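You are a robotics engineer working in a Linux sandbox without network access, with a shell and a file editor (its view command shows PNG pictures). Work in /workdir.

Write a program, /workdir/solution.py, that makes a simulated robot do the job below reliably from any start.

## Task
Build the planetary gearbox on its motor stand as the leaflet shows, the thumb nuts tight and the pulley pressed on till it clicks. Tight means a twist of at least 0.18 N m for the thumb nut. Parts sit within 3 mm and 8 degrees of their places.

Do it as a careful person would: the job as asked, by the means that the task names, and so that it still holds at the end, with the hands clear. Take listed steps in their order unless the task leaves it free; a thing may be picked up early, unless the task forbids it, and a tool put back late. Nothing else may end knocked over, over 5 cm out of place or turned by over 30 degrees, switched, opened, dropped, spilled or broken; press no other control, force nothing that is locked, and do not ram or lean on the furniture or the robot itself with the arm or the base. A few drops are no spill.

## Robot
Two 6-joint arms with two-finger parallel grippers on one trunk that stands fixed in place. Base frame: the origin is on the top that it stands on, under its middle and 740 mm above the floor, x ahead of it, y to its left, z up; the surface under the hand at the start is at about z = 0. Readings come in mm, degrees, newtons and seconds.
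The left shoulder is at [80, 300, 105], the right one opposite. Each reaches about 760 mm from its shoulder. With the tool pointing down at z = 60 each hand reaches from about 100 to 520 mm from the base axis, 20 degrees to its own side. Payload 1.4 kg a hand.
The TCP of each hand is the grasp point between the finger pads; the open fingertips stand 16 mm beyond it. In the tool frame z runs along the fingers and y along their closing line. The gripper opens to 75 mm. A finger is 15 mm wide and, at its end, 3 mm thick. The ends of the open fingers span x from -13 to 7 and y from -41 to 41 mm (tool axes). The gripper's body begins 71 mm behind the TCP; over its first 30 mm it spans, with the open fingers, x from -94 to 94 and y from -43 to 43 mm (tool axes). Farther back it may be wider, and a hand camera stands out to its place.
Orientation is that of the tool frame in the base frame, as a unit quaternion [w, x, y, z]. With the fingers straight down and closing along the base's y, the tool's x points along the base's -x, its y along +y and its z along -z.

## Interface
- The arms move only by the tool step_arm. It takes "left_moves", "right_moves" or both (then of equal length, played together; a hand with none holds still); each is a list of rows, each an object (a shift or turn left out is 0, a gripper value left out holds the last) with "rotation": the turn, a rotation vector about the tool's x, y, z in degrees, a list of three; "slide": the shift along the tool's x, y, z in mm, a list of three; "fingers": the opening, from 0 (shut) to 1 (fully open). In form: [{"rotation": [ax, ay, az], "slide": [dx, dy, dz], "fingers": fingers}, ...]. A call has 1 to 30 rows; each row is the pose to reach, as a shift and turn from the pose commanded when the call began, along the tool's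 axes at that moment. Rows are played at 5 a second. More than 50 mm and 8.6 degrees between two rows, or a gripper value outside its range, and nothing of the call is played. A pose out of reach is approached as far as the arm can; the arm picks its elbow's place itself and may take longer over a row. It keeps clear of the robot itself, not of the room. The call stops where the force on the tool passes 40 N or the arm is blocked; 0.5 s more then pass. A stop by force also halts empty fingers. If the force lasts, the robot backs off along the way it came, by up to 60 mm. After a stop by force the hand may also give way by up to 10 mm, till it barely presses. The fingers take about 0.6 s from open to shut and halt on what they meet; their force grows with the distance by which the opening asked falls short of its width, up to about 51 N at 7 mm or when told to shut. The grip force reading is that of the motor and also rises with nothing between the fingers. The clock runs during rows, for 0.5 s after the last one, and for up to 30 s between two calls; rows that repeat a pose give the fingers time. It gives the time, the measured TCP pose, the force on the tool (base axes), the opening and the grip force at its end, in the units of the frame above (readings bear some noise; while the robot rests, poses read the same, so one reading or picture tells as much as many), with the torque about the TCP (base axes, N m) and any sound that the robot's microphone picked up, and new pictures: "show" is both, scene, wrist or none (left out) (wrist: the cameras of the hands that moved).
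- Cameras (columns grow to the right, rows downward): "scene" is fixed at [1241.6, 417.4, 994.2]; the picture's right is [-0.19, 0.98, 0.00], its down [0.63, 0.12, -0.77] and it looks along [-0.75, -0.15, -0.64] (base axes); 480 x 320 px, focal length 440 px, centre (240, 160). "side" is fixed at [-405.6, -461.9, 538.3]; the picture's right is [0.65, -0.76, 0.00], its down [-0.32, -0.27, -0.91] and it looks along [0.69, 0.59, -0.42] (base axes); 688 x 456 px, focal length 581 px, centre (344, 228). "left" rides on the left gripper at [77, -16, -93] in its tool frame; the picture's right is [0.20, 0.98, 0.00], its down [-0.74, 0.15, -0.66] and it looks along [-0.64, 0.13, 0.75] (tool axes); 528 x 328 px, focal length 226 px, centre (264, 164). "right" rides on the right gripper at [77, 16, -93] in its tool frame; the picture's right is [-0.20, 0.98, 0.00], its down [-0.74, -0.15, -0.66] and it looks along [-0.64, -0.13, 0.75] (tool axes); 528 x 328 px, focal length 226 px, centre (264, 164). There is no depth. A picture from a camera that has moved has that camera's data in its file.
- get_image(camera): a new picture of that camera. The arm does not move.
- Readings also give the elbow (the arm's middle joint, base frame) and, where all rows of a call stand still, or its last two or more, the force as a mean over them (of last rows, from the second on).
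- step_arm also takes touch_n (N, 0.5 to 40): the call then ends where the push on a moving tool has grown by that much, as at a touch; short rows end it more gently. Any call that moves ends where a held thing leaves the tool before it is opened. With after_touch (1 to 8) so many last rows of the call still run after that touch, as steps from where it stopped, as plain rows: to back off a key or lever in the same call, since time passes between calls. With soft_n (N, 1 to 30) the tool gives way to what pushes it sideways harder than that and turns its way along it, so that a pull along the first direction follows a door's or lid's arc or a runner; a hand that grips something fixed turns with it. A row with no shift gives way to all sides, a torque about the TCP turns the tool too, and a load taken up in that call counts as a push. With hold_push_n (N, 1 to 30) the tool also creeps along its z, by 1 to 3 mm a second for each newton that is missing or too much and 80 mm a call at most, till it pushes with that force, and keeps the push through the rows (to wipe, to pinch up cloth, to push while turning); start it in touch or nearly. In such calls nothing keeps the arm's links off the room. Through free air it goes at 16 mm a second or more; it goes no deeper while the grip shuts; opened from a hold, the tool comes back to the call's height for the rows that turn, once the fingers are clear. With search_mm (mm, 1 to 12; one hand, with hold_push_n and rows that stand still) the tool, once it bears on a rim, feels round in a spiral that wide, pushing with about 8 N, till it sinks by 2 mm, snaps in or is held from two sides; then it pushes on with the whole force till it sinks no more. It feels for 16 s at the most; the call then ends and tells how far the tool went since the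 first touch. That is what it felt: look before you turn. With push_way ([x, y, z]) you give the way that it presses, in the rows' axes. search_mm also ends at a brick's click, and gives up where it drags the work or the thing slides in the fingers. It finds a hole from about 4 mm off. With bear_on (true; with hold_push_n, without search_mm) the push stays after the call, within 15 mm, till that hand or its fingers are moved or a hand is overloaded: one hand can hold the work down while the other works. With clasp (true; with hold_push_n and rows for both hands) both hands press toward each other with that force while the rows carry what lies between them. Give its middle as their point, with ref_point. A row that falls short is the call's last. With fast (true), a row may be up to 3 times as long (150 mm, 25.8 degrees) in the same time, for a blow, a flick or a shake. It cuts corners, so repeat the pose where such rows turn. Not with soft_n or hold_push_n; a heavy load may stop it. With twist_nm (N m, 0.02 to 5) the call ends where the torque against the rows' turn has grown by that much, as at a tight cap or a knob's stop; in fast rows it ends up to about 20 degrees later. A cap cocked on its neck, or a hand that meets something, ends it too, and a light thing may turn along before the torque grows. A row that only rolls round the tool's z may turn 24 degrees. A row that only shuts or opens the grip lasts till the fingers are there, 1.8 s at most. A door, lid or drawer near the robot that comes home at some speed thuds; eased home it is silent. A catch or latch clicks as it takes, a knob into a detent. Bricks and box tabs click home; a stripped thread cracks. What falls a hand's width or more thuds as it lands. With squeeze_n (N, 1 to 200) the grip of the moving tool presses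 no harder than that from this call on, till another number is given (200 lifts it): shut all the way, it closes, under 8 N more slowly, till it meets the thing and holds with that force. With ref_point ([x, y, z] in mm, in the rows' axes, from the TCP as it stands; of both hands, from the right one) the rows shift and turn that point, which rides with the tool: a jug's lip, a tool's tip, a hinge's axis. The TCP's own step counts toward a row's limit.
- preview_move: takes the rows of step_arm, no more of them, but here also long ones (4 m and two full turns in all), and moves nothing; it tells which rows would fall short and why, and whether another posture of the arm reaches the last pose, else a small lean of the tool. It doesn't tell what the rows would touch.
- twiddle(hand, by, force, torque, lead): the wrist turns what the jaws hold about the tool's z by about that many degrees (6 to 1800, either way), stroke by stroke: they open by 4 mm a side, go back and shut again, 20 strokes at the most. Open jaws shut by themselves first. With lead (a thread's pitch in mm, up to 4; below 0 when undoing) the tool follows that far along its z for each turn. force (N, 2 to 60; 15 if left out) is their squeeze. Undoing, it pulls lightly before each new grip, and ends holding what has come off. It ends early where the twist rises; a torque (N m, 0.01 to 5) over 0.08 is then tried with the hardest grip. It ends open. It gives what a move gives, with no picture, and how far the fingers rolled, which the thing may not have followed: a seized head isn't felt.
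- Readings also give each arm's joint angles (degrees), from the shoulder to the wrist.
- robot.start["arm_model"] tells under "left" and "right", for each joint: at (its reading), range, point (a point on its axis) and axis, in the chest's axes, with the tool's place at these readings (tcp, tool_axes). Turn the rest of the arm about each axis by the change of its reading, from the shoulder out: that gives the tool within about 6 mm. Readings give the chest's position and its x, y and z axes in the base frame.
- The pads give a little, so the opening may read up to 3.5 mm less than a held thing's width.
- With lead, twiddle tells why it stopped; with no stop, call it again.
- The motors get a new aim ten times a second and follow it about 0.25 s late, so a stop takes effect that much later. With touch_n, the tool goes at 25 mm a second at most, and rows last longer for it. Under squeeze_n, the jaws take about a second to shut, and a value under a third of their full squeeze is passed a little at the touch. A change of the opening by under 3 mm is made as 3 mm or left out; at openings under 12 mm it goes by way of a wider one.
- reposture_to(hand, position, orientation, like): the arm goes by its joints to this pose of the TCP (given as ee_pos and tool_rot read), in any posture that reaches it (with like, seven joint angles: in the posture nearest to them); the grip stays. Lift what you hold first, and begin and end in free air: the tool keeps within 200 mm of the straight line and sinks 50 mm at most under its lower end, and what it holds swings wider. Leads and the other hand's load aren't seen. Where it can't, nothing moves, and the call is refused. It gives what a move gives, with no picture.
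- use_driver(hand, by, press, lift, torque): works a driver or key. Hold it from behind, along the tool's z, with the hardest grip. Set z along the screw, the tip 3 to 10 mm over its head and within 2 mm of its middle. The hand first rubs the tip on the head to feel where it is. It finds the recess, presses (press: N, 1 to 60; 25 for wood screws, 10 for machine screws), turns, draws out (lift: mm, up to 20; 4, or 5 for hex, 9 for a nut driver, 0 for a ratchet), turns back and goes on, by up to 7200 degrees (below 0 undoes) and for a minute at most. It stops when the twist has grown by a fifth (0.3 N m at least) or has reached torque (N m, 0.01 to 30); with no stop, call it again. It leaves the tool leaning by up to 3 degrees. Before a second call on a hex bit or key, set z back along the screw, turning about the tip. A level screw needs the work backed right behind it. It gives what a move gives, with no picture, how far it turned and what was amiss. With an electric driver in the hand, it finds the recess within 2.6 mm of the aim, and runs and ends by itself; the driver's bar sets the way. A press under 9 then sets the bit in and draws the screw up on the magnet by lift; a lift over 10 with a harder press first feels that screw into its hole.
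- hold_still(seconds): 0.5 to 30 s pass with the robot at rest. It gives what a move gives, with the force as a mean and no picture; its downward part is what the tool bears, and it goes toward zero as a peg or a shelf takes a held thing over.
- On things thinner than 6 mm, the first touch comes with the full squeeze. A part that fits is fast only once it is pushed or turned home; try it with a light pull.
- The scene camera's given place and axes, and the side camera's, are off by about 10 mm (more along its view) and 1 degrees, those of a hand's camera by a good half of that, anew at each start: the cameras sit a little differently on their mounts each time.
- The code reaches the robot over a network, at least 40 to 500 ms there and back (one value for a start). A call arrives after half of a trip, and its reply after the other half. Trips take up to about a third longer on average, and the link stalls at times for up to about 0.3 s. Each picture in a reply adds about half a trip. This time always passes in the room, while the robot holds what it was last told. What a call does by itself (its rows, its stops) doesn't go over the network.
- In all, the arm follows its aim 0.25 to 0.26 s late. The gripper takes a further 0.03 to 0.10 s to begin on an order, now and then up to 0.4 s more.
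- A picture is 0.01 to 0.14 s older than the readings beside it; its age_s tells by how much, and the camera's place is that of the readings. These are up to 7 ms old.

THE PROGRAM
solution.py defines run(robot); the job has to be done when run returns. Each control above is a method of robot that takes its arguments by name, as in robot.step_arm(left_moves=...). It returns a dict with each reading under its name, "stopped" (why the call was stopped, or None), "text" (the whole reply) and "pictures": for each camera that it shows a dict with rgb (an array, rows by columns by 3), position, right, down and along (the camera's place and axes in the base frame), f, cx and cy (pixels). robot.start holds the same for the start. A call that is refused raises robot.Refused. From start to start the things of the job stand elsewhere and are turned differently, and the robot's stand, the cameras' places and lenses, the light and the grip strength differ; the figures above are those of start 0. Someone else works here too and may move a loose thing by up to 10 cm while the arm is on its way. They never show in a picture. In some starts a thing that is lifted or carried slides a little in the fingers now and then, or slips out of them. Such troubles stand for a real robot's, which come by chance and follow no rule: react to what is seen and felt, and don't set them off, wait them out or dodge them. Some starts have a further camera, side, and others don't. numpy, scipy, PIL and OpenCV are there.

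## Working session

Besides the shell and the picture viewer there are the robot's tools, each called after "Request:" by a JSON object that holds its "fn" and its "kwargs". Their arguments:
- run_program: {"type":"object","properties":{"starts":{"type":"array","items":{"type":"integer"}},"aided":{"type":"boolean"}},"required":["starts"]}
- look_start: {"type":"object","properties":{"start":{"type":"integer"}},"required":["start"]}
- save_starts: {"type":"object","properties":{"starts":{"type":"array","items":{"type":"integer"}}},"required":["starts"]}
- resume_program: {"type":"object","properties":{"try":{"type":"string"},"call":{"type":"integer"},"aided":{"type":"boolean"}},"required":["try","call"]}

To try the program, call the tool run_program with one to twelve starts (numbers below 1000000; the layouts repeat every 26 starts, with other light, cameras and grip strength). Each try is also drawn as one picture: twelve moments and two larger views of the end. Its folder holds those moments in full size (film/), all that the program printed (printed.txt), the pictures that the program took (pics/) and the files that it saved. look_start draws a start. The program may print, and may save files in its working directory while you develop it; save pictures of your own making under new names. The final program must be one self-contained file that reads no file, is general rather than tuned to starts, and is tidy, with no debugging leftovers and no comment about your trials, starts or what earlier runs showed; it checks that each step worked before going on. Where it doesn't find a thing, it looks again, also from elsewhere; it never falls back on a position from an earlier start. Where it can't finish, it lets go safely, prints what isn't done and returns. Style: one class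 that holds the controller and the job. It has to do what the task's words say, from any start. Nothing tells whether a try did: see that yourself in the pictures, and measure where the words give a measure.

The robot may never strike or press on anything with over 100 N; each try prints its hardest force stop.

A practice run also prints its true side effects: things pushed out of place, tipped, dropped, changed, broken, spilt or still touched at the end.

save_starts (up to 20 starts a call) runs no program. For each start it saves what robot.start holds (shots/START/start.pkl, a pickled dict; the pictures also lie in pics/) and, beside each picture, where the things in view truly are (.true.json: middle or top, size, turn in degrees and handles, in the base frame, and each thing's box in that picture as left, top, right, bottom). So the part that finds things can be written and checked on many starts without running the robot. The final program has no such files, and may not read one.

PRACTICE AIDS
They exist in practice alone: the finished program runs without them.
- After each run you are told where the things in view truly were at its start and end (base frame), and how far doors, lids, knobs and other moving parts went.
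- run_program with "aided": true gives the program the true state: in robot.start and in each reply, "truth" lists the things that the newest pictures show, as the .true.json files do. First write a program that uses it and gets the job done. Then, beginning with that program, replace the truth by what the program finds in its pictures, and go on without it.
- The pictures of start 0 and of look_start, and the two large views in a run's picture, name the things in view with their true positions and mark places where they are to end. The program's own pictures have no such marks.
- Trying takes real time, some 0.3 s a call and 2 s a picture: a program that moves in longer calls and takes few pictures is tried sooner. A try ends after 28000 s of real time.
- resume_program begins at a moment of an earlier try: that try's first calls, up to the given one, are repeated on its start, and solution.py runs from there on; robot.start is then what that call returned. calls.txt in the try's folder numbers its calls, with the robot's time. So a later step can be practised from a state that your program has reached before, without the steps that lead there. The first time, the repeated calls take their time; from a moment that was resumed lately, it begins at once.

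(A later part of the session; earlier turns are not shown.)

```bash
cd /workdir; cat src/c_hand.py src/d_vision.py
```

```text
# ---------------------------------------------------------------- the robot

JOINTS = [0, 1, 3, 4, 5, 6]
FRICTION = np.array([0.3, 0.8, 0.5, 0.6, 0.75, 0.45])  # degrees of command that a joint ignores
FULL_OPENING = 75.
TILTS = (-15, 0, 10, 20, 30, 38, 45)
DOWN = np.diag([-1., 1., -1., 1.])
# Sections of a finger in the tool frame: z, back and front x, inner and outer y.
FINGER = np.array([[-63, -84.4, 0.0, 3.9, 29.3], [-51, -67.0, 4.4, 3.2, 25.1], [-36, -51.2, 6.4, 2.4, 17.1],
                   [-21, -37.5, 6.0, 1.3, 11.0], [-9, -26.7, 5.5, 0.6, 7.0], [-1, -19.8, 5.8, 0.2, 5.6],
                   [5, -14.2, 5.8, 0, 4.5], [10, -9.7, 5.9, 0, 3.6], [15, -5.0, 5.8, 0, 2.7]])
TIP = np.array([0.4, 0., 15.])
PINCH = np.array([-1.5, 0., 10.])
# Spheres (x, y, z, radius) round the gripper's body, and round the mast between the arms.
GRIPPER = np.array([[-44, 0, -130, 42], [-44, 0, -90, 32], [25, 0, -115, 16]]
                   + [[x, y, -82, 22] for x in (-74, -44, -12) for y in (-28, 0, 28)], float)
MAST = np.array([[*p, 25, 27] for p in circle(27, n=8)] + [[0, 0, 75, 45]]
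                + [[-0.3 * (z - 70), 0, z, 30] for z in range(110, 660, 25)], float)


def finger_rings(opening):
    rings = np.array([[[back, inner, z], [front, inner, z], [front, outer, z], [back, 0.8 * outer + 0.2 * inner, z]]
                      for z, back, front, inner, outer in FINGER]) + (0, opening / 2, 0)
    return rings, (rings * (1, -1, 1))[:, ::-1]


@functools.cache
def finger_spheres(opening):
    """Points on both fingers' surfaces, closer together towards the tips."""
    spheres = []
    for z in np.r_[np.arange(-63, -20, 7), np.arange(-16, 0, 4), 3, 6, 9, 12, 15]:
        back, front, inner, outer = (np.interp(z, FINGER[:, 0], FINGER[:, c]) for c in range(1, 5))
        radius = (outer - inner) / 2
        middle = opening / 2 + inner + radius
        row = np.linspace(back + radius, front - radius, int((front - back) / (radius + 1.5)) + 1)
        spheres += [[x, side * middle, min(z, TIP[2] - radius), radius] for x in row for side in (-1, 1)]
    return np.array(spheres)


def leant(tilt):
    """The tool's turn when it points down, leant about its closing line so that it reaches farther."""
    return DOWN @ pose([0, 0, 0, 0, -np.radians(tilt), 0])


def holds_of(shape):
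    """The tool's poses in a part's frame, grouped by width; poses alike by the part's symmetry share a number."""
    corners, holds = finger_rings(0)[0].reshape(-1, 3), []
    for width in sorted({grip[4] for grip in shape.grips}):
        opening, rows, keys = min(width + 14, FULL_OPENING), [], {}
        fingers = finger_spheres(round(opening))
        for (x, y, z, turn, _, cost), tilt in itertools.product([g for g in shape.grips if g[4] == width], TILTS):
            lean = leant(tilt) @ place(*-PINCH)
            T = place(x, y, z - apply(lean, corners)[:, 2].min(), turn - 90) @ lean
            back = turn - turn % shape.period if shape.period else turn
            key = (*np.round(place(yaw=-back)[:2, :2] @ (x, y) + 0.001), z, turn - back, tilt)
            if (shape.tree.query(apply(T, fingers[:, :3]))[0] - fingers[:, 3]).min() > 0.8:
                rows.append((T, tilt, cost, shape.height - z, keys.setdefault(key, len(keys))))
        T, tilt, cost, depth, alike = map(np.array, zip(*rows))
        holds.append(Record(T=T, tilt=tilt, cost=cost, depth=depth.max(), alike=alike, width=width, opening=opening))
    return holds


def within_row_limits(start, poses, pace):
    """The poses, with more put between those that lie farther apart than one row may go."""
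    rows = []
    for before, after in zip([start, *poses], poses):
        step = gap(before, after)
        count = int(max(length(step[:3]) / 49, np.degrees(length(step[3:])) / 8.4) / pace) + 1
        rows += list(before @ pose(np.linspace(0, 1, count + 1)[1:, None] * step))
    return np.array(rows)


def chain(arm, q):
    """How each link is displaced from the arm model's posture, at joint angles q."""
    angle = np.radians(q - arm.at)[..., None, None]
    R = np.eye(3) + np.sin(angle) * arm.cross + (1 - np.cos(angle)) * (arm.cross @ arm.cross)
    T = np.zeros(R.shape[:-2] + (4, 4))
    T[..., :3, :3], T[..., 3, 3] = R, 1
    T[..., :3, 3] = arm.pivots - (R @ arm.pivots[..., None])[..., 0]
    for j in range(1, 6):
        T[..., j, :, :] = T[..., j - 1, :, :] @ T[..., j, :, :]
    return T


def joint_twists(arm, links, about):
    """How the point about moves and the tool turns for a radian of each joint."""
    axes = (links[..., :3, :3] @ arm.axes[..., None])[..., 0]
    pivots = (links[..., :3, :3] @ arm.pivots[..., None])[..., 0] + links[..., :3, 3]
    return np.swapaxes(np.concatenate([np.cross(axes, about[..., None, :] - pivots), axes], -1), -1, -2)


def solve_joints(arm, goals, q, low, high, firmness=200., rounds=25):
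    """Joint angles for tool poses, begun at q, and by how much they miss; firmness weighs the turn."""
    q = np.clip(np.broadcast_to(q, goals.shape[:-2] + (6,)), low, high)
    weights = np.array([1, 1, 1, firmness, firmness, firmness])
    for _ in range(rounds):
        links = chain(arm, q)
        T = links[..., 5, :, :] @ arm.home
        miss = (T[..., :3, :3] @ gap(T, goals).reshape(q.shape[:-1] + (2, 3, 1))[..., 0].swapaxes(-1, -2))
        miss = miss.swapaxes(-1, -2).reshape(q.shape) * weights
        if np.abs(miss).max() < 0.01:
            break
        J = joint_twists(arm, links, T[..., :3, 3]) * weights[:, None]
        pull = (miss[..., None, :] @ J)[..., 0, :]
        J = J * ~(((q <= low) & (pull < 0)) | ((q >= high) & (pull > 0)))[..., None, :]
        Jt = np.swapaxes(J, -1, -2)
        damping = (20 + 10 * length(miss))[..., None, None] * np.eye(6)
        step = np.degrees(np.linalg.solve(Jt @ J + damping, Jt @ miss[..., None]))[..., 0]
        q = np.clip(q + step / np.maximum(1, np.abs(step).max(-1, keepdims=True) / 25), low, high)
    return q, length(miss)


# ---------------------------------------------------------------- pictures


def make_view(picture):
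    """A picture with what the edge fits need of it."""
    image = cv2.GaussianBlur(picture['rgb'].astype(np.float32), (0, 0), 0.6)
    gx, gy = cv2.Sobel(image, -1, 1, 0, scale=1 / 8), cv2.Sobel(image, -1, 0, 1, scale=1 / 8)
    xx, xy, yy = (gx * gx).sum(2), (gx * gy).sum(2), (gy * gy).sum(2)
    grain = np.dstack([xx - yy, 2 * xy]) / (xx + yy + 1e-3)[..., None]
    return Record(image=image, grain=grain, contrast=np.sqrt(xx + yy), focal=picture['f'],
                  centre=np.array([picture['cx'], picture['cy']]) - 0.5, free=np.ones(image.shape[:2], bool),
                  told=axes_pose([picture['right'], picture['down'], picture['along']], picture['position']))


def colour_labels(view, mat):
    """Labels each pixel by its colour beside the mat's; also gives the mat's colour in this picture."""
    logs = np.log(cv2.GaussianBlur(view.image, (0, 0), 0.6) + 12)
    chroma = logs[..., ::2] - logs[..., 1:2]
    greenish = (chroma.sum(2) < -0.2) & (chroma[..., 0] < -0.08) & (chroma[..., 1] < 0.08) & view.free
    if greenish.mean() > 0.05:
        mat = np.median(chroma[greenish], 0)
    cast = (mat[0] - mat[1] + 0.4 * -mat.sum()) / 2
    red, blue = chroma[..., 0] - cast, chroma[..., 1] + cast
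    labels = np.where(red + blue < 0.45 * mat.sum(), MAT, PLAIN).astype(np.uint8)
    labels[(blue > 0.08) & (blue - red > 0.4)] = BLUE
    warm = (red - blue > 0.4) & (red > -0.1)
    hue = blue / np.minimum(blue - red, -0.01)
    labels[warm] = np.where(hue > 0.78, YELLOW, ORANGE)[warm]
    labels[(red > 0.2) & (hue < 0.35)] = RED
    return labels, mat


def project(view, points):
    return points[..., :2] / np.maximum(points[..., 2:], 1) * view.focal + view.centre


def in_sight(view, points):
    """Which points of the camera's frame fall on the free part of the picture, and their pixels."""
    height, width = view.free.shape
    pixels = np.round(project(view, points))
    inside = (points[..., 2] > 15) & (pixels > 2).all(-1) & (pixels < (width - 3, height - 3)).all(-1)
    column, row = np.moveaxis((pixels * inside[..., None]).astype(int), -1, 0)
    return inside & view.free[row, column], (row, column)


def outline_mask(view, groups, grow=0):
    """The pixels within the convex outline of each group of points of the camera's frame."""
    mask = np.zeros(view.free.shape, np.uint8)
    for points in groups:
        pixels = np.round(np.clip(project(view, points), -3000, 3000)).astype(np.int32)
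        cv2.fillConvexPoly(mask, cv2.convexHull(pixels), 1)
    return cv2.dilate(mask, np.ones((2 * grow + 1,) * 2, np.uint8)) > 0


def unhidden(view, T, points, blockers):
    """The indices of the points of a part at T that are in sight and behind none of the blockers."""
    i = np.nonzero(in_sight(view, apply(T, points))[0])[0]
    for shape, B in blockers:
        back = inv(B)
        i = i[~hidden(shape, apply(back @ T, points[i]), back[:3, 3])]
    return i


def contour(shape, T, every=1):
    """The indices of the model's edge points that face the camera as an outline or a crease."""
    rays = unit(inv(T)[:3, 3] - shape.points)
    one, other = (shape.one * rays).sum(1) > 0, (shape.other * rays).sum(1) > 0
    showing = ((one ^ other) | (shape.crease & one)) & (np.abs((shape.ways * rays).sum(1)) < 0.95)
    return np.nonzero(showing)[0][::every]


def edge_pixels(view, T, points, ways):
    """Where edge points lie in the picture, and their normals there."""
    pixels = project(view, apply(T, points))
    along = unit(project(view, apply(T, points + 0.1 * ways)) - pixels)
    return pixels, along[:, ::-1] * (1, -1)


def doubled(normals):
    return np.c_[normals[:, 0] ** 2 - normals[:, 1] ** 2, 2 * normals[:, 0] * normals[:, 1]]


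def shift_scores(view, pixels, normals, weights, reach):
    """How well edges lie on those of the picture, for every shift up to reach."""
    if not hasattr(view, 'edges'):
        strength = view.contrast / (view.contrast + 8) * view.free
        view.edges = cv2.GaussianBlur(view.grain * np.float32(strength[..., None]), (0, 0), 1)
    low = np.floor(pixels.min(0)).astype(int)
    size = np.ceil(pixels.max(0)).astype(int) - low + 1
    template = np.zeros((size[1], size[0], 2), np.float32)
    np.add.at(template, tuple(np.round(pixels - low).astype(int).T[::-1]), doubled(normals) * weights[:, None])
    padded = cv2.copyMakeBorder(view.edges, *[reach] * 4, cv2.BORDER_CONSTANT)
    window = padded[low[1]:low[1] + size[1] + 2 * reach, low[0]:low[0] + size[0] + 2 * reach]
    return cv2.matchTemplate(window, template, cv2.TM_CCORR) / weights.sum()


def fit_edges(view, T, points, ways, weights, prior, prior_info, widths):
    """Moves the pose T till the edge points lie on the picture's edges, matching within ever fewer pixels."""
    rows = np.arange(len(points))
    for width in widths:
        pixels, normals = edge_pixels(view, T, points, ways)
        steps = np.arange(-np.ceil(2.5 * width) - 1, np.ceil(2.5 * width) + 1.01, 0.5)
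        x, y = np.float32(pixels.T[..., None] + normals.T[..., None] * steps)
        profile = cv2.remap(view.image, x, y, cv2.INTER_CUBIC, borderMode=cv2.BORDER_REPLICATE)
        slope = length(profile[:, 2:] - profile[:, :-2])
        before, peak, after = slope[:, :-2], slope[:, 1:-1], slope[:, 2:]
        is_peak = (peak >= before) & (peak > after)
        offsets = steps[2:-2] + is_peak * 0.25 * (before - after) / np.minimum(before - 2 * peak + after, -1e-6)
        agreement = (cv2.remap(view.grain, x, y, cv2.INTER_LINEAR)[:, 2:-2] * doubled(normals)[:, None]).sum(2)
        strength = is_peak * peak ** 2 / (peak ** 2 + 60) * np.clip(0.2 + agreement, 0, 1)
        seen = apply(T, points)
        pull = (np.c_[normals, -(normals * seen[:, :2]).sum(1) / seen[:, 2]] * view.focal / seen[:, 2:]) @ T[:3, :3]
        J = np.c_[pull, np.cross(points, pull)]
        step, away = np.zeros(6), gap(prior, T)
        for _ in range(4):
            misses = offsets - (J @ step)[:, None]
            liking = strength * np.exp(-0.5 * (misses / width) ** 2)
            best = (liking * np.minimum(peak, 60) ** 0.5).argmax(1)
            trust = weights * liking[rows, best]
            info, force = (J.T * trust) @ J, J.T @ (trust * misses[rows, best])
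            change = np.linalg.solve(info + prior_info, force - prior_info @ (away + step))
            step += change
        T = T @ pose(step)
    away = gap(prior, T)
    return Record(T=T, info=info, force=force - info @ change, score=trust.sum() / weights.sum(),
                  surprise=away @ prior_info @ away)


def finger_edges(opening, eye):
    """The fingers' outline as seen from the eye: points and directions in the tool frame."""
    model = edge_model([loft(rings[1:], creased=False) for rings in finger_rings(opening)], 2.)
    i = contour(model, place(*-eye))
    i = i[model.points[i, 2] > FINGER[1, 0] + 0.1]
    return model.points[i], model.ways[i]


def find_mount(shots, told):
    """The camera's pose on the tool, from pictures of the fingers at known openings."""
    def outline(view, opening, T):
        points, ways = finger_edges(opening, inv(T)[:3, 3])
        i = in_sight(view, apply(T, points))[0]
        return points[i], ways[i], np.ones(i.sum())

    trials = []
    for depth in range(-27, 28, 3):
        T, scores = place(z=depth) @ inv(told), 0
        for view, opening in shots:
            points, ways, weights = outline(view, opening, T)
            scores = scores + shift_scores(view, *edge_pixels(view, T, points, ways), weights * (points[:, 2] > -35), 34)
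        shift = (np.array(np.unravel_index(scores.argmax(), scores.shape))[::-1] - 34) * T[2, 3] / view.focal
        trials.append((scores.max(), place(*shift) @ T))
    T = max(trials, key=lambda trial: trial[0])[1]
    to_camera = adjoint(inv(told))
    prior_info = to_camera.T @ np.diag(1 / spread(4, 4, 9, 0.4, 0.4, 0.4)) @ to_camera
    for width in 4, 3, 2, 1.5, 1, 0.8, 0.8:
        fits = [fit_edges(view, T, *outline(view, opening, T), T, 1e9 * np.eye(6), [width]) for view, opening in shots]
        T = T @ pose(np.linalg.solve(sum(f.info for f in fits) + prior_info,
                                     sum(f.force for f in fits) - prior_info @ gap(inv(told), T)))
    return inv(T)


def mask_hand(view, mount, opening):
    """Takes the gripper out of the free part of a hand camera's picture."""
    groups = [rings[k:k + 2].reshape(-1, 3) for rings in finger_rings(opening) for k in range(len(FINGER) - 1)]
    groups.append(np.array(list(itertools.product((-96, 12), (-70, 70), (-100, -64))), float))
    view.free &= ~outline_mask(view, [apply(inv(mount), points) for points in groups], 2)
```

```bash
cd /workdir; cat src/e_filter.py src/f_see.py
```

```text
# ---------------------------------------------------------------- the job

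SLOTS = 44
CELL = 10.
HOVER = 14.
# How a part may have shifted unnoticed since it was last seen.
ON_MAT, IN_SEAT = np.diag(spread(2, 2, 0, 0, 0, 3)), np.diag(spread(0.2, 0.2, 0.2, 0.2, 0.2, 2))
GRID = np.stack(np.meshgrid(np.arange(-700, 1000, CELL), np.arange(-1100, 1100, CELL), [0.], indexing='ij'), -1)[:, :, 0]


def cell_of(points):
    cells = np.round((points[..., :2] - GRID[0, 0, :2]) / CELL).astype(int)
    return tuple(np.moveaxis(np.clip(cells, 0, np.array(GRID.shape[:2]) - 1), -1, 0))


class Job:
    """The controller and the job. A step that fails and may be tried anew raises RuntimeError."""

    def __init__(self, robot):
        self.robot = robot
        self.shapes = {kind: build_shape(entry) for kind, entry in catalogue().items()}
        self.holds = {kind: holds_of(shape) for kind, shape in self.shapes.items()}
        self.covariance = np.zeros((6 * SLOTS, 6 * SLOTS))
        self.nodes, self.parts, self.stand = [], [], None
        self.mat = np.zeros(GRID.shape[:2], bool)
        self.sharpness, self.searched = np.zeros((2,) + self.mat.shape)
        self.off_mat = np.zeros(self.mat.shape)
        self.random = np.random.default_rng(0)
        self.arms = [self.make_arm(side, robot.start) for side in ('left', 'right')]
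        self.note(robot.start)

    def make_arm(self, side, start):
        model, chest = start['arm_model'][side], np.array(start['chest position'])
        pivots, axes = np.array(model['point'])[JOINTS] + chest, unit(np.array(model['axis'])[JOINTS])
        low, high = np.array(model['range'])[JOINTS].T
        low[2] = 10
        foot = place(*pivots[0, :2])
        told = inv(self.read_pose(start, side)) @ make_view(start['pictures'][side]).told
        at = np.array(model['at'])[JOINTS]
        return self.add_node(
            np.eye(4), None, (0.5, 0.5, 0.5, 0.2, 0.2, 0.2), side=side, at=at, q=at, pivots=pivots, axes=axes,
            cross=cross_matrix(axes), low=low, high=high, foot=foot, told=told, mount=told, load=None,
            home=axes_pose(model['tool_axes'], model['tcp'] + chest), command=self.read_pose(start, side),
            mat_colour=np.array([-0.27, -0.16]),
            base=self.add_node(foot, None, (8, 8, 6, 0.3, 0.3, 0.3)),
            wrist=self.add_node(np.eye(4), None, (1.2, 1, 2, 0.4, 0.4, 0.4)),
            zeros=self.add_node(None, None, (1, 0.7, 0.7, 2.5, 2.5, 3.5), angles=np.zeros(6)))

    # -- the filter: every node is a pose relative to its parent, or an arm's joint zeros

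    def add_node(self, T, parent, sigmas, **more):
        slot = min(set(range(SLOTS)) - {node.slot for node in self.nodes})
        node = Record(slot=slot, span=slice(6 * slot, 6 * slot + 6), T=T, parent=parent, **more)
        self.nodes.append(node)
        self.reset(node, spread(*sigmas) if T is not None else np.radians(sigmas) ** 2)
        return node

    def reset(self, node, variances):
        self.covariance[node.span] = self.covariance[:, node.span] = 0
        self.covariance[node.span, node.span] = np.diag(variances)

    def loosen(self, node, *sigmas):
        self.covariance[node.span, node.span] += np.diag(spread(*sigmas))

    def links(self, arm, q):
        return arm.base.T @ inv(arm.foot) @ chain(arm, q + arm.zeros.angles)

    def tool(self, arm, q):
        """Where the tool truly is at the joint readings q."""
        return self.links(arm, q)[..., 5, :, :] @ arm.home @ arm.wrist.T @ arm.T

    def joints(self, arm, goals, q, margin=0.5, **options):
        """The joint readings at which the tool is truly at the goals, and by how much it misses."""
        zeros = arm.zeros.angles
        goals = arm.foot @ inv(arm.base.T) @ goals @ inv(arm.wrist.T @ arm.T)
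        q, miss = solve_joints(arm, goals, q + zeros, arm.low + zeros + margin, arm.high + zeros - margin, **options)
        return q - zeros, miss

    def where(self, node):
        if node is None:
            return np.eye(4)
        return self.tool(node, node.q) if node in self.arms else self.where(node.parent) @ node.T

    def twists(self, node):
        """How each of the filter's states moves a node, in the base frame."""
        J = np.zeros((6, 6 * SLOTS)) if node is None or node in self.arms else self.twists(node.parent)
        if node is not None:
            J[:, node.span] = adjoint(self.where(node))
        if node in self.arms:
            J[:, node.wrist.span] = J[:, node.span]
            J[:, node.base.span] = adjoint(node.base.T)
            J[:, node.zeros.span] = joint_twists(node, self.links(node, node.q), np.zeros(3))
        return J

    def relation(self, frame, node):
        """A node's pose in a frame (or for an arm, in its camera's), and how the states move it there."""
        origin, W = self.where(frame) @ getattr(frame, 'mount', np.eye(4)), self.where(node)
        return inv(origin) @ W, adjoint(inv(W)) @ (self.twists(node) - self.twists(frame))

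    def absorb(self, frame, node, measured, info, force=0.):
        """Updates all states by one measurement of a node's pose in a frame."""
        total = np.zeros(6 * SLOTS)
        for _ in range(4):
            T, J = self.relation(frame, node)
            PJ = self.covariance @ J.T
            gain = PJ @ inv(np.eye(6) + info @ J @ PJ)
            steps = (gain @ (force + info @ (gap(T, measured) + J @ total)) - total).reshape(-1, 6)
            total += steps.ravel()
            poses = pose(steps)
            for other in self.nodes:
                if other.T is None:
                    other.angles = other.angles + np.degrees(steps[other.slot])
                else:
                    other.T = other.T @ poses[other.slot]
            if np.abs(steps).max() < 2:
                break
        self.covariance -= gain @ info @ PJ.T
        self.covariance = (self.covariance + self.covariance.T) / 2

    def anchor(self, node, parent, turn=0.):
        """Hands a node to another parent, or turns it about its axis, keeping what is known of it."""
        W = self.where(node) @ place(yaw=turn)
        F = np.eye(6 * SLOTS)
        F[node.span] = adjoint(inv(W)) @ (self.twists(node) - self.twists(parent))
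        self.covariance = F @ self.covariance @ F.T
        node.T, node.parent = inv(self.where(parent)) @ W, parent

    def assume(self, frame, node, T, *sigmas):
        self.absorb(frame, node, T, np.diag(1 / spread(*sigmas)))

    def add_part(self, kind, T, parent=None, sigmas=(150, 150, 0.05, 0.05, 0.05, 10)):
        part = self.add_node(T, parent, sigmas, kind=kind, shape=self.shapes[kind],
                             turn_known=False, sharpest=0., misses=0, slack=ON_MAT)
        self.parts.append(part)
        return part

    def forget(self, part):
        self.reset(part, np.zeros(6))
        self.parts.remove(part)
        self.nodes.remove(part)

    def loose(self, kind=None):
        return [part for part in self.parts if part.parent is None and kind in (None, part.kind)]

    # -- seeing

    def picture(self, arm):
        view = make_view(self.robot.get_image(camera=arm.side)['pictures'][arm.side])
        view.read, view.q = arm.read, arm.q
        return view

    def look(self, arm, view=None):
        """Measures all parts that the hand's camera shows and finds new ones; gives those measured."""
        view = view or self.picture(arm)
        view.arm, view.fits = arm, {}
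        mask_hand(view, arm.mount, arm.width)
        spheres = self.fixed_spheres(arm)
        centres = apply(inv(self.where(arm) @ arm.mount), spheres[:, :3])
        mask = np.zeros(view.free.shape, np.uint8)
        for centre, radius in zip(centres, spheres[:, 3]):
            if centre[2] > 2 * radius:
                pixel, size = project(view, centre), view.focal * radius * length(centre) ** 0.5 / centre[2] ** 1.5
                cv2.circle(mask, tuple(int(c) for c in pixel), int(size), 1, -1)
        view.free &= mask == 0
        view.labels, arm.mat_colour = colour_labels(view, arm.mat_colour)
        camera = self.where(arm) @ arm.mount
        order = sorted(self.parts, key=lambda p: (p is not arm.load,
                                                  length(gap(camera, self.where(p))[:3]) / p.shape.radius))
        seen = [part for part in order if self.track(view, part)]
        seen += self.discover(view, seen)
        for pair in itertools.combinations(self.loose(), 2):
            first, second = sorted(pair, key=lambda part: (part is self.stand, part.sharpest))
            if first in self.parts and length(gap(first.T, second.T)[:2]) < min(first.shape.radius, second.shape.radius):
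                self.forget(first)
        self.chart(view)
        return [part for part in seen if part in self.parts]

    def blockers(self, view, part, T):
        """The parts that may hide some of this one, with their poses in the camera's frame."""
        def cone(shape, pose_):
            middle = apply(pose_, np.array([[0, 0, shape.height / 2]]))[0]
            return unit(middle), np.hypot(shape.radius, shape.height / 2) / length(middle)

        back = inv(self.where(view.arm) @ view.arm.mount)
        way, size = cone(part.shape, T)
        others = [(other.shape, back @ self.where(other)) for other in self.parts if other is not part]
        return [(shape, B) for shape, B in others if length(cone(shape, B)[0] - way) < size + cone(shape, B)[1]
                and length(B[:3, 3]) < length(T[:3, 3]) + shape.radius + part.shape.radius + 60]

    def match(self, view, part):
        """Fits a part's model near where it is expected; None where too little of it is in sight."""
        shape = part.shape
        T, J = self.relation(view.arm, part)
        scale = view.focal / length(T[:3, 3])
        if scale < 0.22 or in_sight(view, apply(T, shape.skin))[0].mean() < 0.2:
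            return None
        blockers = self.blockers(view, part, T)
        doubt = J @ self.covariance @ J.T + part.slack + np.diag(spread(0.15, 0.15, 0.15, 0.15, 0.15, 0.15))
        turns = [0.]
        if shape.period and not part.turn_known:
            turns = np.arange(0, shape.period, max(7.5, 5 / scale))
            doubt[5] = doubt[:, 5] = 0
            doubt[5, 5] = np.radians(6) ** 2
        every = max(1, round(1 / scale))
        G = np.c_[np.eye(2), -T[:2, 3] / T[2, 3]] @ T[:3, :3] * view.focal / T[2, 3]
        scatter = G @ doubt[:3, :3] @ G.T + np.eye(2)
        reach = int(np.clip(3.5 * np.linalg.eigvalsh(scatter)[1] ** 0.5, 4, 45))
        shifts = np.stack(np.meshgrid(*[np.arange(-reach, reach + 1)] * 2), -1)
        unlikely = 0.008 * (shifts @ inv(scatter) * shifts).sum(-1)

        def edges(A):
            i = contour(shape, A, every)
            i = i[unhidden(view, A, shape.points[i], [(shape, A)] + blockers)]
            return shape.points[i], shape.ways[i], shape.weights[i] * min(1, 0.6 * scale * every)

        trials = []
        for turn in turns:
            points, ways, weights = edges(T @ place(yaw=turn))
            if len(points) >= 20:
                pixels, normals = edge_pixels(view, T @ place(yaw=turn), points, ways)
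                scores = shift_scores(view, pixels, normals, weights, reach) - unlikely
                trials.append((scores.max(), turn, shifts.reshape(-1, 2)[scores.argmax()]))
        fits = []
        for _, turn, shift in sorted(trials, key=lambda trial: -trial[0])[:3]:
            R, back = place(yaw=turn), adjoint(place(yaw=-turn))
            fit = Record(T=T @ pose(doubt[:, :3] @ G.T @ inv(scatter) @ shift) @ R)
            for widths in (2.5 * min(1, scale + 0.3), 1.5), (1.1, 0.8):
                model = edges(fit.T)
                if len(model[0]) < 20:
                    break
                fit = fit_edges(view, fit.T, *model, T @ R, inv(back @ doubt @ back.T), widths)
            else:
                skin = shape.skin[unhidden(view, fit.T, shape.skin, blockers)]
                labels = view.labels[in_sight(view, apply(fit.T, skin))[1]]
                fit.exposed = len(skin) / len(shape.skin)
                fitting = labels != MAT if part.parent else np.isin(labels, [PLAIN] + KINDRED[shape.colour])
                fit.coloured, fit.pure = np.array([fitting.sum(), (labels == shape.colour).sum()]) / max(len(skin), 1)
                fit.turn, fit.scale, fit.points = turn, scale, model[0]
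                fit.good = fit.score > 0.4 and fit.coloured > 0.55 and fit.surprise < 45
                fits.append(fit)
        best = max(fits, key=lambda f: f.score - 0.002 * f.surprise, default=None)
        return best if best and best.exposed > 0.15 else None

    def accept(self, view, part, fit):
        """Takes a fit into the filter, allowing for the errors that all its edges share."""
        shape, ray = part.shape, unit(inv(fit.T)[:3, 3])
        blur = (0.15 + 0.12 / fit.scale) / fit.scale
        shared = np.diag([blur] * 3 + [blur / shape.radius] * 3) ** 2
        shared[:3, :3] += np.outer(ray, ray) * (0.8 * blur * length(fit.T[:3, 3]) / shape.radius) ** 2
        if shape.period and not part.turn_known:
            self.anchor(part, part.parent, fit.turn)
            self.loosen(part, 0, 0, 0, 0, 0, 10)
            needed = 1.0 if shape.radius < 20 else 0.5
            part.turn_known = fit.scale > needed and fit.exposed > 0.6
        soften = inv(np.eye(6) + fit.info @ shared)
        info, force = soften @ fit.info, soften @ fit.force
        T, J = self.relation(view.arm, part)
        pull = force + info @ gap(T, fit.T)

        def evidence(share):
            doubt = J @ self.covariance @ J.T + share * part.slack
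            widened = np.eye(6) + info @ doubt
            return pull @ doubt @ inv(widened) @ pull - np.log(np.linalg.det(widened)) - 6 * (share > 0)

        fit.shifted = max((0, 0.03, 0.2, 1, 5), key=evidence)
        self.covariance[part.span, part.span] += fit.shifted * part.slack
        self.absorb(view.arm, part, fit.T, info, force)
        part.sharpest, part.misses = max(part.sharpest, fit.scale * fit.exposed), 0
        part.scale = fit.scale

    def track(self, view, part):
        """Measures a known part; a loose one that is plainly not where it was is forgotten."""
        if part.parent in self.arms and part.parent is not view.arm:
            return False
        fit = view.fits[part.slot] = self.match(view, part)
        if fit and fit.good:
            self.accept(view, part, fit)
            return True
        if fit and fit.exposed > 0.6 and fit.scale > 0.5 * min(part.sharpest, 1):
            part.misses += 1
            if part.parent is None and part is not self.stand and (fit.scale > 0.8 or part.misses > 1):
                self.forget(part)
        return False

    def blobs(self, view, seen):
        """The patches on the mat that no measured part explains, nearest first."""
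        back = inv(self.where(view.arm) @ view.arm.mount)
        known = outline_mask(view, [apply(back @ self.where(part), part.shape.hull) for part in seen], 2)
        usable, found = view.free & ~known, []
        for mask in [view.labels != MAT] + [view.labels == colour for colour in (RED, ORANGE, YELLOW, BLUE)]:
            mask = np.uint8(mask & usable)
            for outline in cv2.findContours(mask, cv2.RETR_CCOMP, cv2.CHAIN_APPROX_SIMPLE)[0]:
                hull = cv2.convexHull(outline)
                area = cv2.contourArea(hull)
                if not 20 < area < 60000 or cv2.contourArea(outline, True) > 0:
                    continue
                inside = cv2.fillConvexPoly(np.zeros_like(mask), hull, 1)
                around = (cv2.dilate(inside, np.ones((9, 9), np.uint8)) > cv2.dilate(inside, np.ones((5, 5), np.uint8)))
                if (around & usable & (view.labels == MAT)).sum() < 0.5 * around.sum():
                    continue
                shares = np.bincount(view.labels[(inside & mask) > 0], minlength=6) * (0, 0.6, 1, 1, 1, 1)
                moments = cv2.moments(hull)
                middle = np.array([moments['m10'], moments['m01']]) / area
                found.append(Record(colour=shares.argmax(), middle=middle, hull=hull[:, 0], inside=inside > 0))
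        return sorted(found, key=lambda blob: blob.middle[1])

    def discover(self, view, seen):
        """Tries every kind of fitting colour and size on each unexplained patch."""
        new = []
        for blob in self.blobs(view, seen):
            camera = self.where(view.arm) @ view.arm.mount
            rays = unit(np.c_[np.vstack([blob.middle, blob.hull]) - view.centre, [view.focal] * (len(blob.hull) + 1)])
            rays = rays @ camera[:3, :3].T
            if rays[0, 2] > -0.15 or len(self.nodes) >= SLOTS:
                continue
            angle = np.ptp(rays @ unit(np.cross(rays[0], (0, 0, 1))))
            trials = []
            for kind, shape in self.shapes.items():
                distance = (min(shape.height / 2, 30) - camera[2, 3]) / rays[0, 2]
                size = angle * distance / shape.radius / 2
                spot = place(*(camera[:3, 3] + rays[0] * distance)[:2])
                taken = any(length(gap(self.where(p), spot)[:2]) < p.shape.radius for p in seen + new)
                if blob.colour in KINDRED[shape.colour] and 0.6 < size < 1.35 and not taken:
                    doubt = 2 + 0.02 * distance + 0.15 * shape.radius
                    part = self.trial_part(view, kind, spot, doubt)
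                    fit = self.match(view, part)
                    self.forget(part)
                    if fit and fit.good and fit.exposed > 0.6:
                        outline = outline_mask(view, [apply(fit.T, shape.hull[shape.hull[:, 2] <= DECK])]) & view.free
                        overlap = (outline & blob.inside).sum() / (outline | blob.inside).sum()
                        if overlap > 0.55:
                            trials.append((fit.score + overlap + 0.3 * fit.pure, kind, spot, fit))
            if trials:
                new += self.admit(view, *max(trials, key=lambda trial: trial[0])[1:], seen + new)
        return new

    def trial_part(self, view, kind, spot, doubt):
        """A part on the mat about where the camera's ray meets it, however unsure the camera's pose is."""
        part = self.add_part(kind, spot)
        T = self.relation(view.arm, part)[0]
        ray = unit(inv(T)[:3, 3])
        info = np.zeros((6, 6))
        info[:3, :3] = (np.eye(3) - np.outer(ray, ray)) / doubt ** 2
        self.absorb(view.arm, part, T, info)
        return part

    def admit(self, view, kind, spot, fit, seen):
        """Enters a newly found part in place of any unconfirmed one that it overlaps."""
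        if kind == 'stand' and self.stand:
            if self.stand in seen or fit.scale < 0.5:
                return []
            part = self.stand
            fit.turn = wrap(yaw_of(spot) + fit.turn - yaw_of(part.T), 120)
            fit = self.refind_stand(view, spot, fit.turn)
            if not fit:
                return []
        else:
            part = self.add_part(kind, spot)
        self.accept(view, part, fit)
        for other in self.loose():
            if other is not part and other not in seen and other is not self.stand and \
                    length(gap(other.T, part.T)[:2]) < max(other.shape.radius, part.shape.radius) + 8:
                if other.sharpest > 1.5 * fit.scale and not other.misses and kind != 'stand':
                    self.forget(part)
                    return []
                self.forget(other)
        if kind == 'stand':
            self.stand = part
        return [part]

    def refind_stand(self, view, spot, turn):
        """Fits the stand, with all that is on it, at a spot that it has been moved to."""
        before, covariance = self.stand.T, self.covariance.copy()
        self.stand.T = place(*spot[:2, 3], yaw=yaw_of(before) + turn)
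        self.reset(self.stand, spread(15, 15, 0.05, 0.05, 0.05, 8))
        fit = self.match(view, self.stand)
        if fit and fit.good:
            return fit
        self.stand.T, self.covariance = before, covariance
        return None

    def chart(self, view):
        """Notes where the picture shows the mat; the hands keep over it, away from walls and the leaflet."""
        back = inv(self.where(view.arm) @ view.arm.mount)
        cells = apply(back, GRID.reshape(-1, 3)).reshape(GRID.shape)
        shown, pixels = in_sight(view, cells)
        hulls = [apply(back @ self.where(part), part.shape.hull) for part in self.parts]
        shown &= ~outline_mask(view, [h for h in hulls if h[:, 2].min() > 10], 2)[pixels]
        scale = view.focal / length(cells) * shown
        better = (scale > 0.2) & (scale > 0.8 * self.sharpness)
        self.mat[better] = (view.labels[pixels] == MAT)[better]
        self.sharpness, self.searched = np.maximum(self.sharpness, scale), np.maximum(self.searched, scale)
        clear = self.mat | (length(GRID) < 90)
        for spot, radius in [(arm.foot, 130) for arm in self.arms] + [(p.T, p.shape.radius + 15) for p in self.loose()]:
            clear |= length(GRID - spot[:3, 3]) < radius
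        clear = cv2.morphologyEx(np.uint8(clear), cv2.MORPH_CLOSE, cv2.getStructuringElement(cv2.MORPH_ELLIPSE, (13, 13)))
        outside, inside = (cv2.distanceTransform(mask, cv2.DIST_L2, 5) for mask in (1 - clear, clear))
        self.off_mat = CELL * (outside - inside)
```

```bash
cd /workdir; cat src/g_move.py src/h_find.py
```

```text
    # -- the arms' commands

    @staticmethod
    def read_pose(reply, side):
        w, x, y, z = reply[side + '_tool_rot']
        return pose(np.r_[reply[side + '_ee_pos'], Rotation.from_quat([x, y, z, w]).as_rotvec()])

    def set_reading(self, arm, read, near):
        """Takes a new reading; the farther the arm has moved, the less its last small error tells."""
        before = self.tool(arm, arm.q)
        arm.read, arm.q = read, solve_joints(arm, read, near, arm.low - 12, arm.high + 5, rounds=4)[0]
        moved = gap(before, self.tool(arm, arm.q))
        kept = np.exp(-(length(moved[:3]) + 0.3) / 120 - length(moved[3:]) / 0.6)
        self.covariance[arm.span] *= kept
        self.covariance[:, arm.span] *= kept
        self.loosen(arm, *np.sqrt(1 - kept ** 2) * np.array([0.6, 0.6, 0.5, 0.22, 0.22, 0.22]))
        arm.T = pose(kept * gap(np.eye(4), arm.T))

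    def note(self, reply):
        self.reply = reply
        for arm in self.arms:
            self.set_reading(arm, self.read_pose(reply, arm.side), np.array(reply[arm.side + '_joint angles'])[JOINTS])
            arm.width = reply[arm.side + '_width']

    def aimed(self, arm):
        """The joint angles that the arm was last told."""
        return solve_joints(arm, arm.command, arm.q, arm.low - 12, arm.high + 5, rounds=8)[0]

    def play(self, arm, path, opening=None, **options):
        """Plays joint angles, one to a row; tells whether they all ran."""
        poses = chain(arm, np.clip(path, arm.low + 0.4, arm.high - 0.4))[:, 5] @ arm.home
        poses = within_row_limits(arm.command, poses, 3 if options.get('fast') else 1)
        for first in range(0, len(poses), 30):
            rows = [dict(slide=step[:3].tolist(), rotation=np.degrees(step[3:]).tolist())
                    for step in gap(arm.command, poses[first:first + 30])]
            if opening is not None:
                rows = [dict(row, fingers=float(np.clip(opening / FULL_OPENING, 0, 1))) for row in rows]
            self.note(self.robot.step_arm(**{arm.side + '_moves': rows}, **options))
            arm.command = poses[first:first + 30][-1]
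            if self.reply['stopped'] or any('out of reach' in key for key in self.reply):
                arm.command = arm.read
                return False
        return True

    def fingers(self, arm, opening, **options):
        self.play(arm, self.aimed(arm)[None], opening, **options)

    def jiggle(self, arm, q):
        """Joint swings as large as the joints' friction, so directed that the fingertips stay put."""
        J = joint_twists(arm, self.links(arm, q), apply(self.tool(arm, q), TIP[None])[0])
        swings = np.array(list(itertools.product((1, -1), repeat=6))) * FRICTION
        return swings[length(swings @ J.T * (1, 1, 0.5, 50, 50, 30)).argmin()]

    def glide(self, arm, goal, speed=3., calm=12, shake=2.4, free=True, opening=None, strict=True):
        """Goes straight to a tool pose, at speed mm a row, jiggling the joints so that friction doesn't hold them.

        The jiggle fades over calm rows. In free air, what is left of the error is the command's own.
        """
        start = self.aimed(arm)
        T = self.tool(arm, start)
        step = gap(T, goal)
        count = int(np.clip(np.ceil(max(length(step[:3]), 120 * length(step[3:])) / speed), 1, 30 - calm))
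        goals = T @ pose(np.linspace(0, 1, count + 1)[1:, None] * step)
        path, miss = self.joints(arm, goals, start)
        if miss.max() > 2 and strict:
            raise RuntimeError('a short straight move is out of reach')
        if miss.max() > 2:
            path = self.joints(arm, goals, start, firmness=20.)[0]
        path = np.vstack([path, np.repeat(path[-1:], calm, 0)])
        swing = np.r_[0.5, np.ones(count - 1), np.linspace(1, 0.3, calm - 1), 0] * (-1) ** np.arange(len(path))
        if not self.play(arm, path + shake * swing[:, None] * self.jiggle(arm, start), opening):
            raise RuntimeError('the arm was stopped: %s' % self.reply['stopped'])
        if free and calm >= 8:
            left = gap(arm.command, arm.read)
            arm.command = arm.command @ pose(left * (0.4 if length(left[:3]) < 1.5 else min(0.8, 5 / length(left[:3]))))

    def raise_by(self, arm, height, speed=4.):
        self.glide(arm, place(z=height) @ self.where(arm), speed, calm=1, strict=False)

    # -- room to move

    def arm_spheres(self, arm, q):
        """Spheres round the upper arm (4), the forearm (4), the wrist (2), the gripper and the camera."""
        links, p = self.links(arm, q), arm.pivots
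        parts = [(1, np.linspace(p[1], p[2], 5)[1:]), (2, np.linspace(p[2], p[3], 5)[1:]), (3, p[4:5]), (4, p[5:])]
        hand = np.vstack([GRIPPER, [*arm.mount[:3, 3], 21]])
        centres = [apply(links[..., link, :, :], points) for link, points in parts]
        centres.append(apply(self.tool(arm, q), hand[:, :3]))
        return np.concatenate(centres, -2), np.r_[[42] * 10, hand[:, 3]]

    def other(self, arm):
        return self.arms[arm is self.arms[0]]

    def fixed_spheres(self, arm, berth=0., alone=False):
        """What of the robot stands still while this arm moves, with a berth round it; alone, as if it had made way."""
        other = self.other(arm)
        own, far = (np.array([[*a.foot[:2, 3], z, r] for z, r in ((20, 42), (50, 42), (100, 52))]) for a in (arm, other))
        if alone:
            rest = np.array([[*other.foot[:2, 3], z, 70] for z in range(150, 400, 50)])
        else:
            tips = finger_spheres(round(other.width))[::6]
            rest = np.vstack([np.column_stack(self.arm_spheres(other, other.q)),
                              np.c_[apply(self.where(other), tips[:, :3]), tips[:, 3] + 5]])
        return np.vstack([own, MAST + (0, 0, 0, berth / 3), np.vstack([far, rest]) + (0, 0, 0, berth)])

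    def room(self, arm, qs, opening, skip=None, alone=False):
        """For each posture, the arm's clearance (up to 25 mm) and how far it stands out over the mat's edge."""
        centres, radii = self.arm_spheres(arm, qs)
        hand = finger_spheres(round(opening))
        if arm.load and arm.load is not skip:
            held = apply(arm.load.T, arm.load.shape.sparse)
            hand = np.vstack([hand, np.c_[held, np.full(len(held), 0.5)]])
        upper = centres[:, :4]
        centres = np.concatenate([centres[:, 5:], apply(self.tool(arm, qs), hand[:, :3])], 1)
        radii = np.r_[radii[5:], hand[:, 3]]
        clear = np.minimum(((centres[..., 2] - radii) * np.where(radii < 5, 2, 1)).min(1), 25)
        overhang = np.maximum((self.off_mat[cell_of(centres)] + radii).max(1), 0)
        fixed = self.fixed_spheres(arm, 24, alone)
        some = np.r_[:len(GRIPPER) + 6, len(GRIPPER) + 6:len(radii):5]
        apart = length(centres[:, some, None] - fixed[:, :3]) - fixed[:, 3] - radii[some, None]
        clear = np.minimum(clear, apart.min((1, 2)))
        apart = length(centres[:, some[5:], None] - upper[:, None]) - 32 - radii[some[5:], None]
        clear = np.minimum(clear, apart.min((1, 2)))
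        for part in self.parts:
            if part is not skip and part.parent not in self.arms:
                local, shape = apply(inv(self.where(part)), centres), part.shape
                near = length(local - np.clip(local, shape.low, shape.high)) - radii < clear[:, None]
                row, column = np.nonzero(near)
                distances = shape.tree.query(local[near], distance_upper_bound=70)[0] - radii[column]
                np.minimum.at(clear, row, distances)
        return clear, overhang

    def first_guess(self, arm, goals):
        wrist = apply(goals, np.array([[-44., 0, -200]]))[..., 0, :2] - arm.foot[:2, 3]
        heading = np.degrees(np.arctan2(wrist[..., 1], wrist[..., 0]))
        roll = wrap(np.degrees(np.arctan2(-goals[..., 0, 1], goals[..., 1, 1])) - heading, 360)
        q = np.zeros(heading.shape + (6,)) + (0, 20, 85, 65, 90, 0)
        q[..., 0], q[..., 5] = heading * np.sign(arm.axes[0, 2]), roll * np.sign(arm.axes[5, 2])
        return q

    def rate(self, arm, goals, lifts, opening, skip=None, least=0.3):
        """How awkward it is to go down to each tool pose from the lifts above it, and the joint angles on top."""
        costs, q = np.zeros(len(goals)), self.first_guess(arm, goals)
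        stretch = length(goals[:, :2, 3] - arm.foot[:2, 3]) / 450
        costs[stretch > 1.7] = np.inf
        for lift in lifts:
            i = np.nonzero(np.isfinite(costs))[0]
            if len(i):
                q[i], miss = self.joints(arm, place(z=lift) @ goals[i], q[i], margin=2.5)
                costs[i[miss > 0.5]] = np.inf
                i = i[miss <= 0.5]
            if len(i):
                clear, overhang = self.room(arm, q[i], opening, skip, alone=True)
                to_limit = np.minimum(q[i] - arm.low, arm.high - q[i])
                cost = (np.maximum(1 - to_limit / (10, 10, 25, 8, 25, 20), 0) ** 2).sum(1) * 3
                cost += np.maximum(7 - clear, 0) ** 2 / 4 + (overhang / 25) ** 2 + ((q[i, 4] - 90) / 40) ** 2
                costs[i] = np.where(clear < least, np.inf, np.maximum(costs[i], cost))
        return costs + stretch ** 4, q

    def drawn_in(self, arm, heading):
        return np.array([heading, -25., 112., 82., 90., 0.])

    def way_points(self, arm, q):
        """Postures above this one, some drawn in towards the arm's foot."""
        T = self.tool(arm, q)
        inward = unit(arm.foot[:2, 3] - T[:2, 3])
        shifts = np.array([[*inward * back, up] for back, up in
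                           ((0, 20), (0, 45), (0, 80), (0, 120), (0, 165), (70, 50), (70, 150), (160, 100), (-50, 60))])
        above = self.joints(arm, place(*shifts.T) @ T, q, margin=3, firmness=25., rounds=12)[0]
        return np.vstack([above, self.drawn_in(arm, q[0]), (q[0], 0, 75, 72, 90, 0)])

    def steps_between(self, arm, a, b, shift, turn):
        """Joint angles from a (left out) to b, at most so many mm and degrees apart."""
        poses = chain(arm, np.linspace(a, b, 9))[:, 5] @ arm.home
        steps = gap(poses[:-1], poses[1:])
        count = 8 * max(length(steps[:, :3]).max() / shift, np.degrees(length(steps[:, 3:])).max() / turn)
        return np.linspace(a, b, int(np.ceil(max(count, np.abs(a - b).max() / turn / 1.5, 1))) + 1)[1:]

    def route(self, arm, start, goal, opening):
        """The corners of a short way in joint space that keeps clear of everything."""
        points = np.vstack([start, goal, self.way_points(arm, start), self.way_points(arm, goal)])
        tips = apply(self.tool(arm, points), TIP[None])[:, 0]
        costs = length(tips[:, None] - tips) / 3 + length(points[:, None] - points) + 10
        tight = self.room(arm, points[:2], opening)[0]
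        checked = np.zeros(costs.shape, bool)
        for _ in range(150):
            before = dijkstra(costs, indices=0, return_predecessors=True)[1]
            if before[1] < 0:
                break
            corners = [1]
            while corners[0]:
                corners.insert(0, before[corners[0]])
            legs = [(a, b) for a, b in zip(corners, corners[1:]) if not checked[a, b]]
            if not legs:
                return points[corners]
            for a, b in legs:
                qs = self.steps_between(arm, points[a], points[b], 10, 4)
                clear, overhang = self.room(arm, qs, opening)
                from_ends = length(apply(self.tool(arm, qs), TIP[None]) - tips[:2])
                wanted = np.minimum((tight + 0.15 * from_ends).min(1) - 1, 16)
                lack = np.maximum(wanted - clear, 0)
                extra = 15 * lack.max() + 2 * lack.sum() + overhang.max() + 0.05 * overhang.sum()
                blocked = (clear < min(tight.min() - 1, 2)).any()
                costs[a, b] = costs[b, a] = 0 if blocked else costs[a, b] + extra
                checked[a, b] = checked[b, a] = True
        raise RuntimeError('no clear way was found for the %s arm' % arm.side)

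    def travel(self, arm, goal, opening=None):
        """Goes to joint angles by a clear way, easing round its corners."""
        if opening is not None and abs(opening - arm.width) > 3:
            corners = self.route(arm, self.aimed(arm), goal, max(opening, arm.width))
        else:
            corners = self.route(arm, self.aimed(arm), goal, arm.width)
        path = []
        for a, b in zip(corners, corners[1:]):
            leg = self.steps_between(arm, a, b, 40, 7.8)
            path += [(2 * a + leg[0]) / 3, *(leg[:-1] + (leg[0] - a) / 3), (2 * b + np.vstack([a, leg])[-2]) / 3, b]
        if not self.play(arm, np.array(path + [goal]), opening):
            raise RuntimeError('the arm was stopped: %s' % self.reply['stopped'])

    def go(self, arm, goal, near=None, opening=None, **options):
        """Goes to a tool pose and settles there."""
        step = gap(self.where(arm), goal)
        if length(step[:3]) > 25 or length(step[3:]) > 0.15:
            q, miss = self.joints(arm, goal, self.first_guess(arm, goal) if near is None else near)
            if miss > 2:
                raise RuntimeError('a place is out of reach')
            self.make_way(arm, q)
            self.travel(arm, q, opening)
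        self.glide(arm, goal, opening=opening, **options)

    def make_way(self, arm, goal):
        """Draws the other arm in and turns it away, unless it is well clear of this one's goal."""
        other = self.other(arm)
        qs = np.array([other.q] + [self.drawn_in(other, heading) for heading in np.arange(-135, 136, 15)])
        centres, radii = self.arm_spheres(other, qs)
        needed, sizes = self.arm_spheres(arm, np.linspace(arm.q, goal, 5))
        apart = (length(centres[:, None, :, None] - needed[:, None]) - radii[:, None] - sizes).min((1, 2, 3))
        clear, overhang = self.room(other, qs, other.width)
        costs = overhang + 10 * np.maximum(20 - clear, 0) + np.maximum(110 - apart, 0) + 0.1 * np.abs(qs - other.q).max(1)
        costs[0] += 50 * (np.abs(other.q - self.drawn_in(other, other.q[0])).max() > 8) - 10
        if costs.argmin():
            self.travel(other, qs[costs.argmin()])
    # -- finding the parts

    def wake(self):
        """Lifts both hands, finds how each camera sits on its hand and takes a first look."""
        for arm in self.arms:
            first = make_view(self.robot.start['pictures'][arm.side])
            shots, q, first.read, first.q = [(first, arm.width)], arm.q, arm.read, arm.q
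            lifted = self.joints(arm, place(x=-10, z=50) @ self.where(arm), q, margin=3, firmness=25.)[0]
            for goal, opening in (lifted, 42), (self.drawn_in(arm, q[0]), 14):
                self.play(arm, np.vstack([self.steps_between(arm, self.aimed(arm), goal, 20, 5), [goal] * 4]), opening)
                shots.append((self.picture(arm), arm.width))
            arm.mount = find_mount(shots, arm.told)
            arm.shots = shots
        for arm in self.arms:
            for view, arm.width in arm.shots:
                self.set_reading(arm, view.read, view.q)
                self.look(arm, view)
            arm.sight = view
            del arm.shots

    def lookouts(self, arm):
        """Postures from which the camera overlooks the mat, near the arm's foot and farther out."""
        postures = [self.drawn_in(arm, 0)[1:4], (5, 88, 76), (32, 60, 62), (55, 35, 52)]
        return np.array([[heading, *posture, 90, 0] for heading in np.arange(-140, 141, 20) for posture in postures], float)

    def look_elsewhere(self, wanted_scale, near=None):
        """Looks from where most of the mat shows more sharply than so far; False where nothing is left."""
        cells, searched = GRID[::3, ::3].reshape(-1, 3), self.searched[::3, ::3].ravel()
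        reach = np.min([length(cells - arm.foot[:3, 3]) for arm in self.arms], 0)
        worth = np.where(self.sharpness > 0.2, self.off_mat < 0, 0.3)[::3, ::3].ravel() * np.clip((800 - reach) / 200, 0, 1)
        if near is not None:
            worth = worth * (1 + 8 * np.exp(-(length(cells - near) / 150) ** 2))
        options = []
        for arm in self.arms:
            qs = self.lookouts(arm)
            qs = qs[[(arm.side, *q) not in self.spent for q in qs]]
            clear, overhang = self.room(arm, np.vstack([qs, arm.q]), 14)
            qs = qs[(clear[:-1] > 15) & (overhang[:-1] < max(15, overhang[-1] - 15))]
            seen = apply(inv(self.tool(arm, qs) @ arm.mount), cells)
            scale = np.minimum(arm.sight.focal / length(seen), wanted_scale) * in_sight(arm.sight, seen)[0]
            gains = (np.maximum(scale ** 3 - searched ** 3, 0) * worth).sum(1) / wanted_scale ** 3
            options += [(gain / (1 + np.abs(q - arm.q).max() / 150), arm, q) for gain, q in zip(gains, qs)]
        gain, arm, q = max(options, key=lambda option: option[0], default=(0, None, None))
        if gain < 3:
            return False
        self.spent.add((arm.side, *q))
        self.make_way(arm, q)
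        self.travel(arm, q, 14)
        self.look(arm)
        return True

    def survey(self):
        self.spent = set()
        for _ in range(24):
            complete = all(len(self.loose(kind)) >= shape.count for kind, shape in self.shapes.items())
            if (complete and len(self.spent) >= 6) or not self.look_elsewhere(0.6):
                break
        if not self.stand:
            raise RuntimeError('the motor stand was not found')
        self.built = [self.stand]


    def inspect(self, point, arms, aim=(35., 0., 45.), avoid=()):
        """Looks from close by at a point, which is to lie at aim in the tool frame; gives the parts measured."""
        goals = np.array([place(*point, turn) @ leant(tilt) @ place(*-np.array(aim))
                          for turn in range(0, 360, 20) for tilt in TILTS])
        options = []
        for arm in arms:
            costs, qs = self.rate(arm, goals, (0,), 14)
            costs += np.abs(qs - arm.q).max(1) / 40 + np.radians(tilt_of(goals @ DOWN)) * 2
            for T in avoid:
                costs += 30 * np.maximum(1 - length(gap(T, goals)[:, 3:]), 0)
            options.append((costs.min(), arm, qs[costs.argmin()]))
        cost, arm, q = min(options, key=lambda option: option[0])
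        if not np.isfinite(cost):
            return []
        self.make_way(arm, q)
        self.travel(arm, q, None if arm.load else 14)
        return self.look(arm)
```

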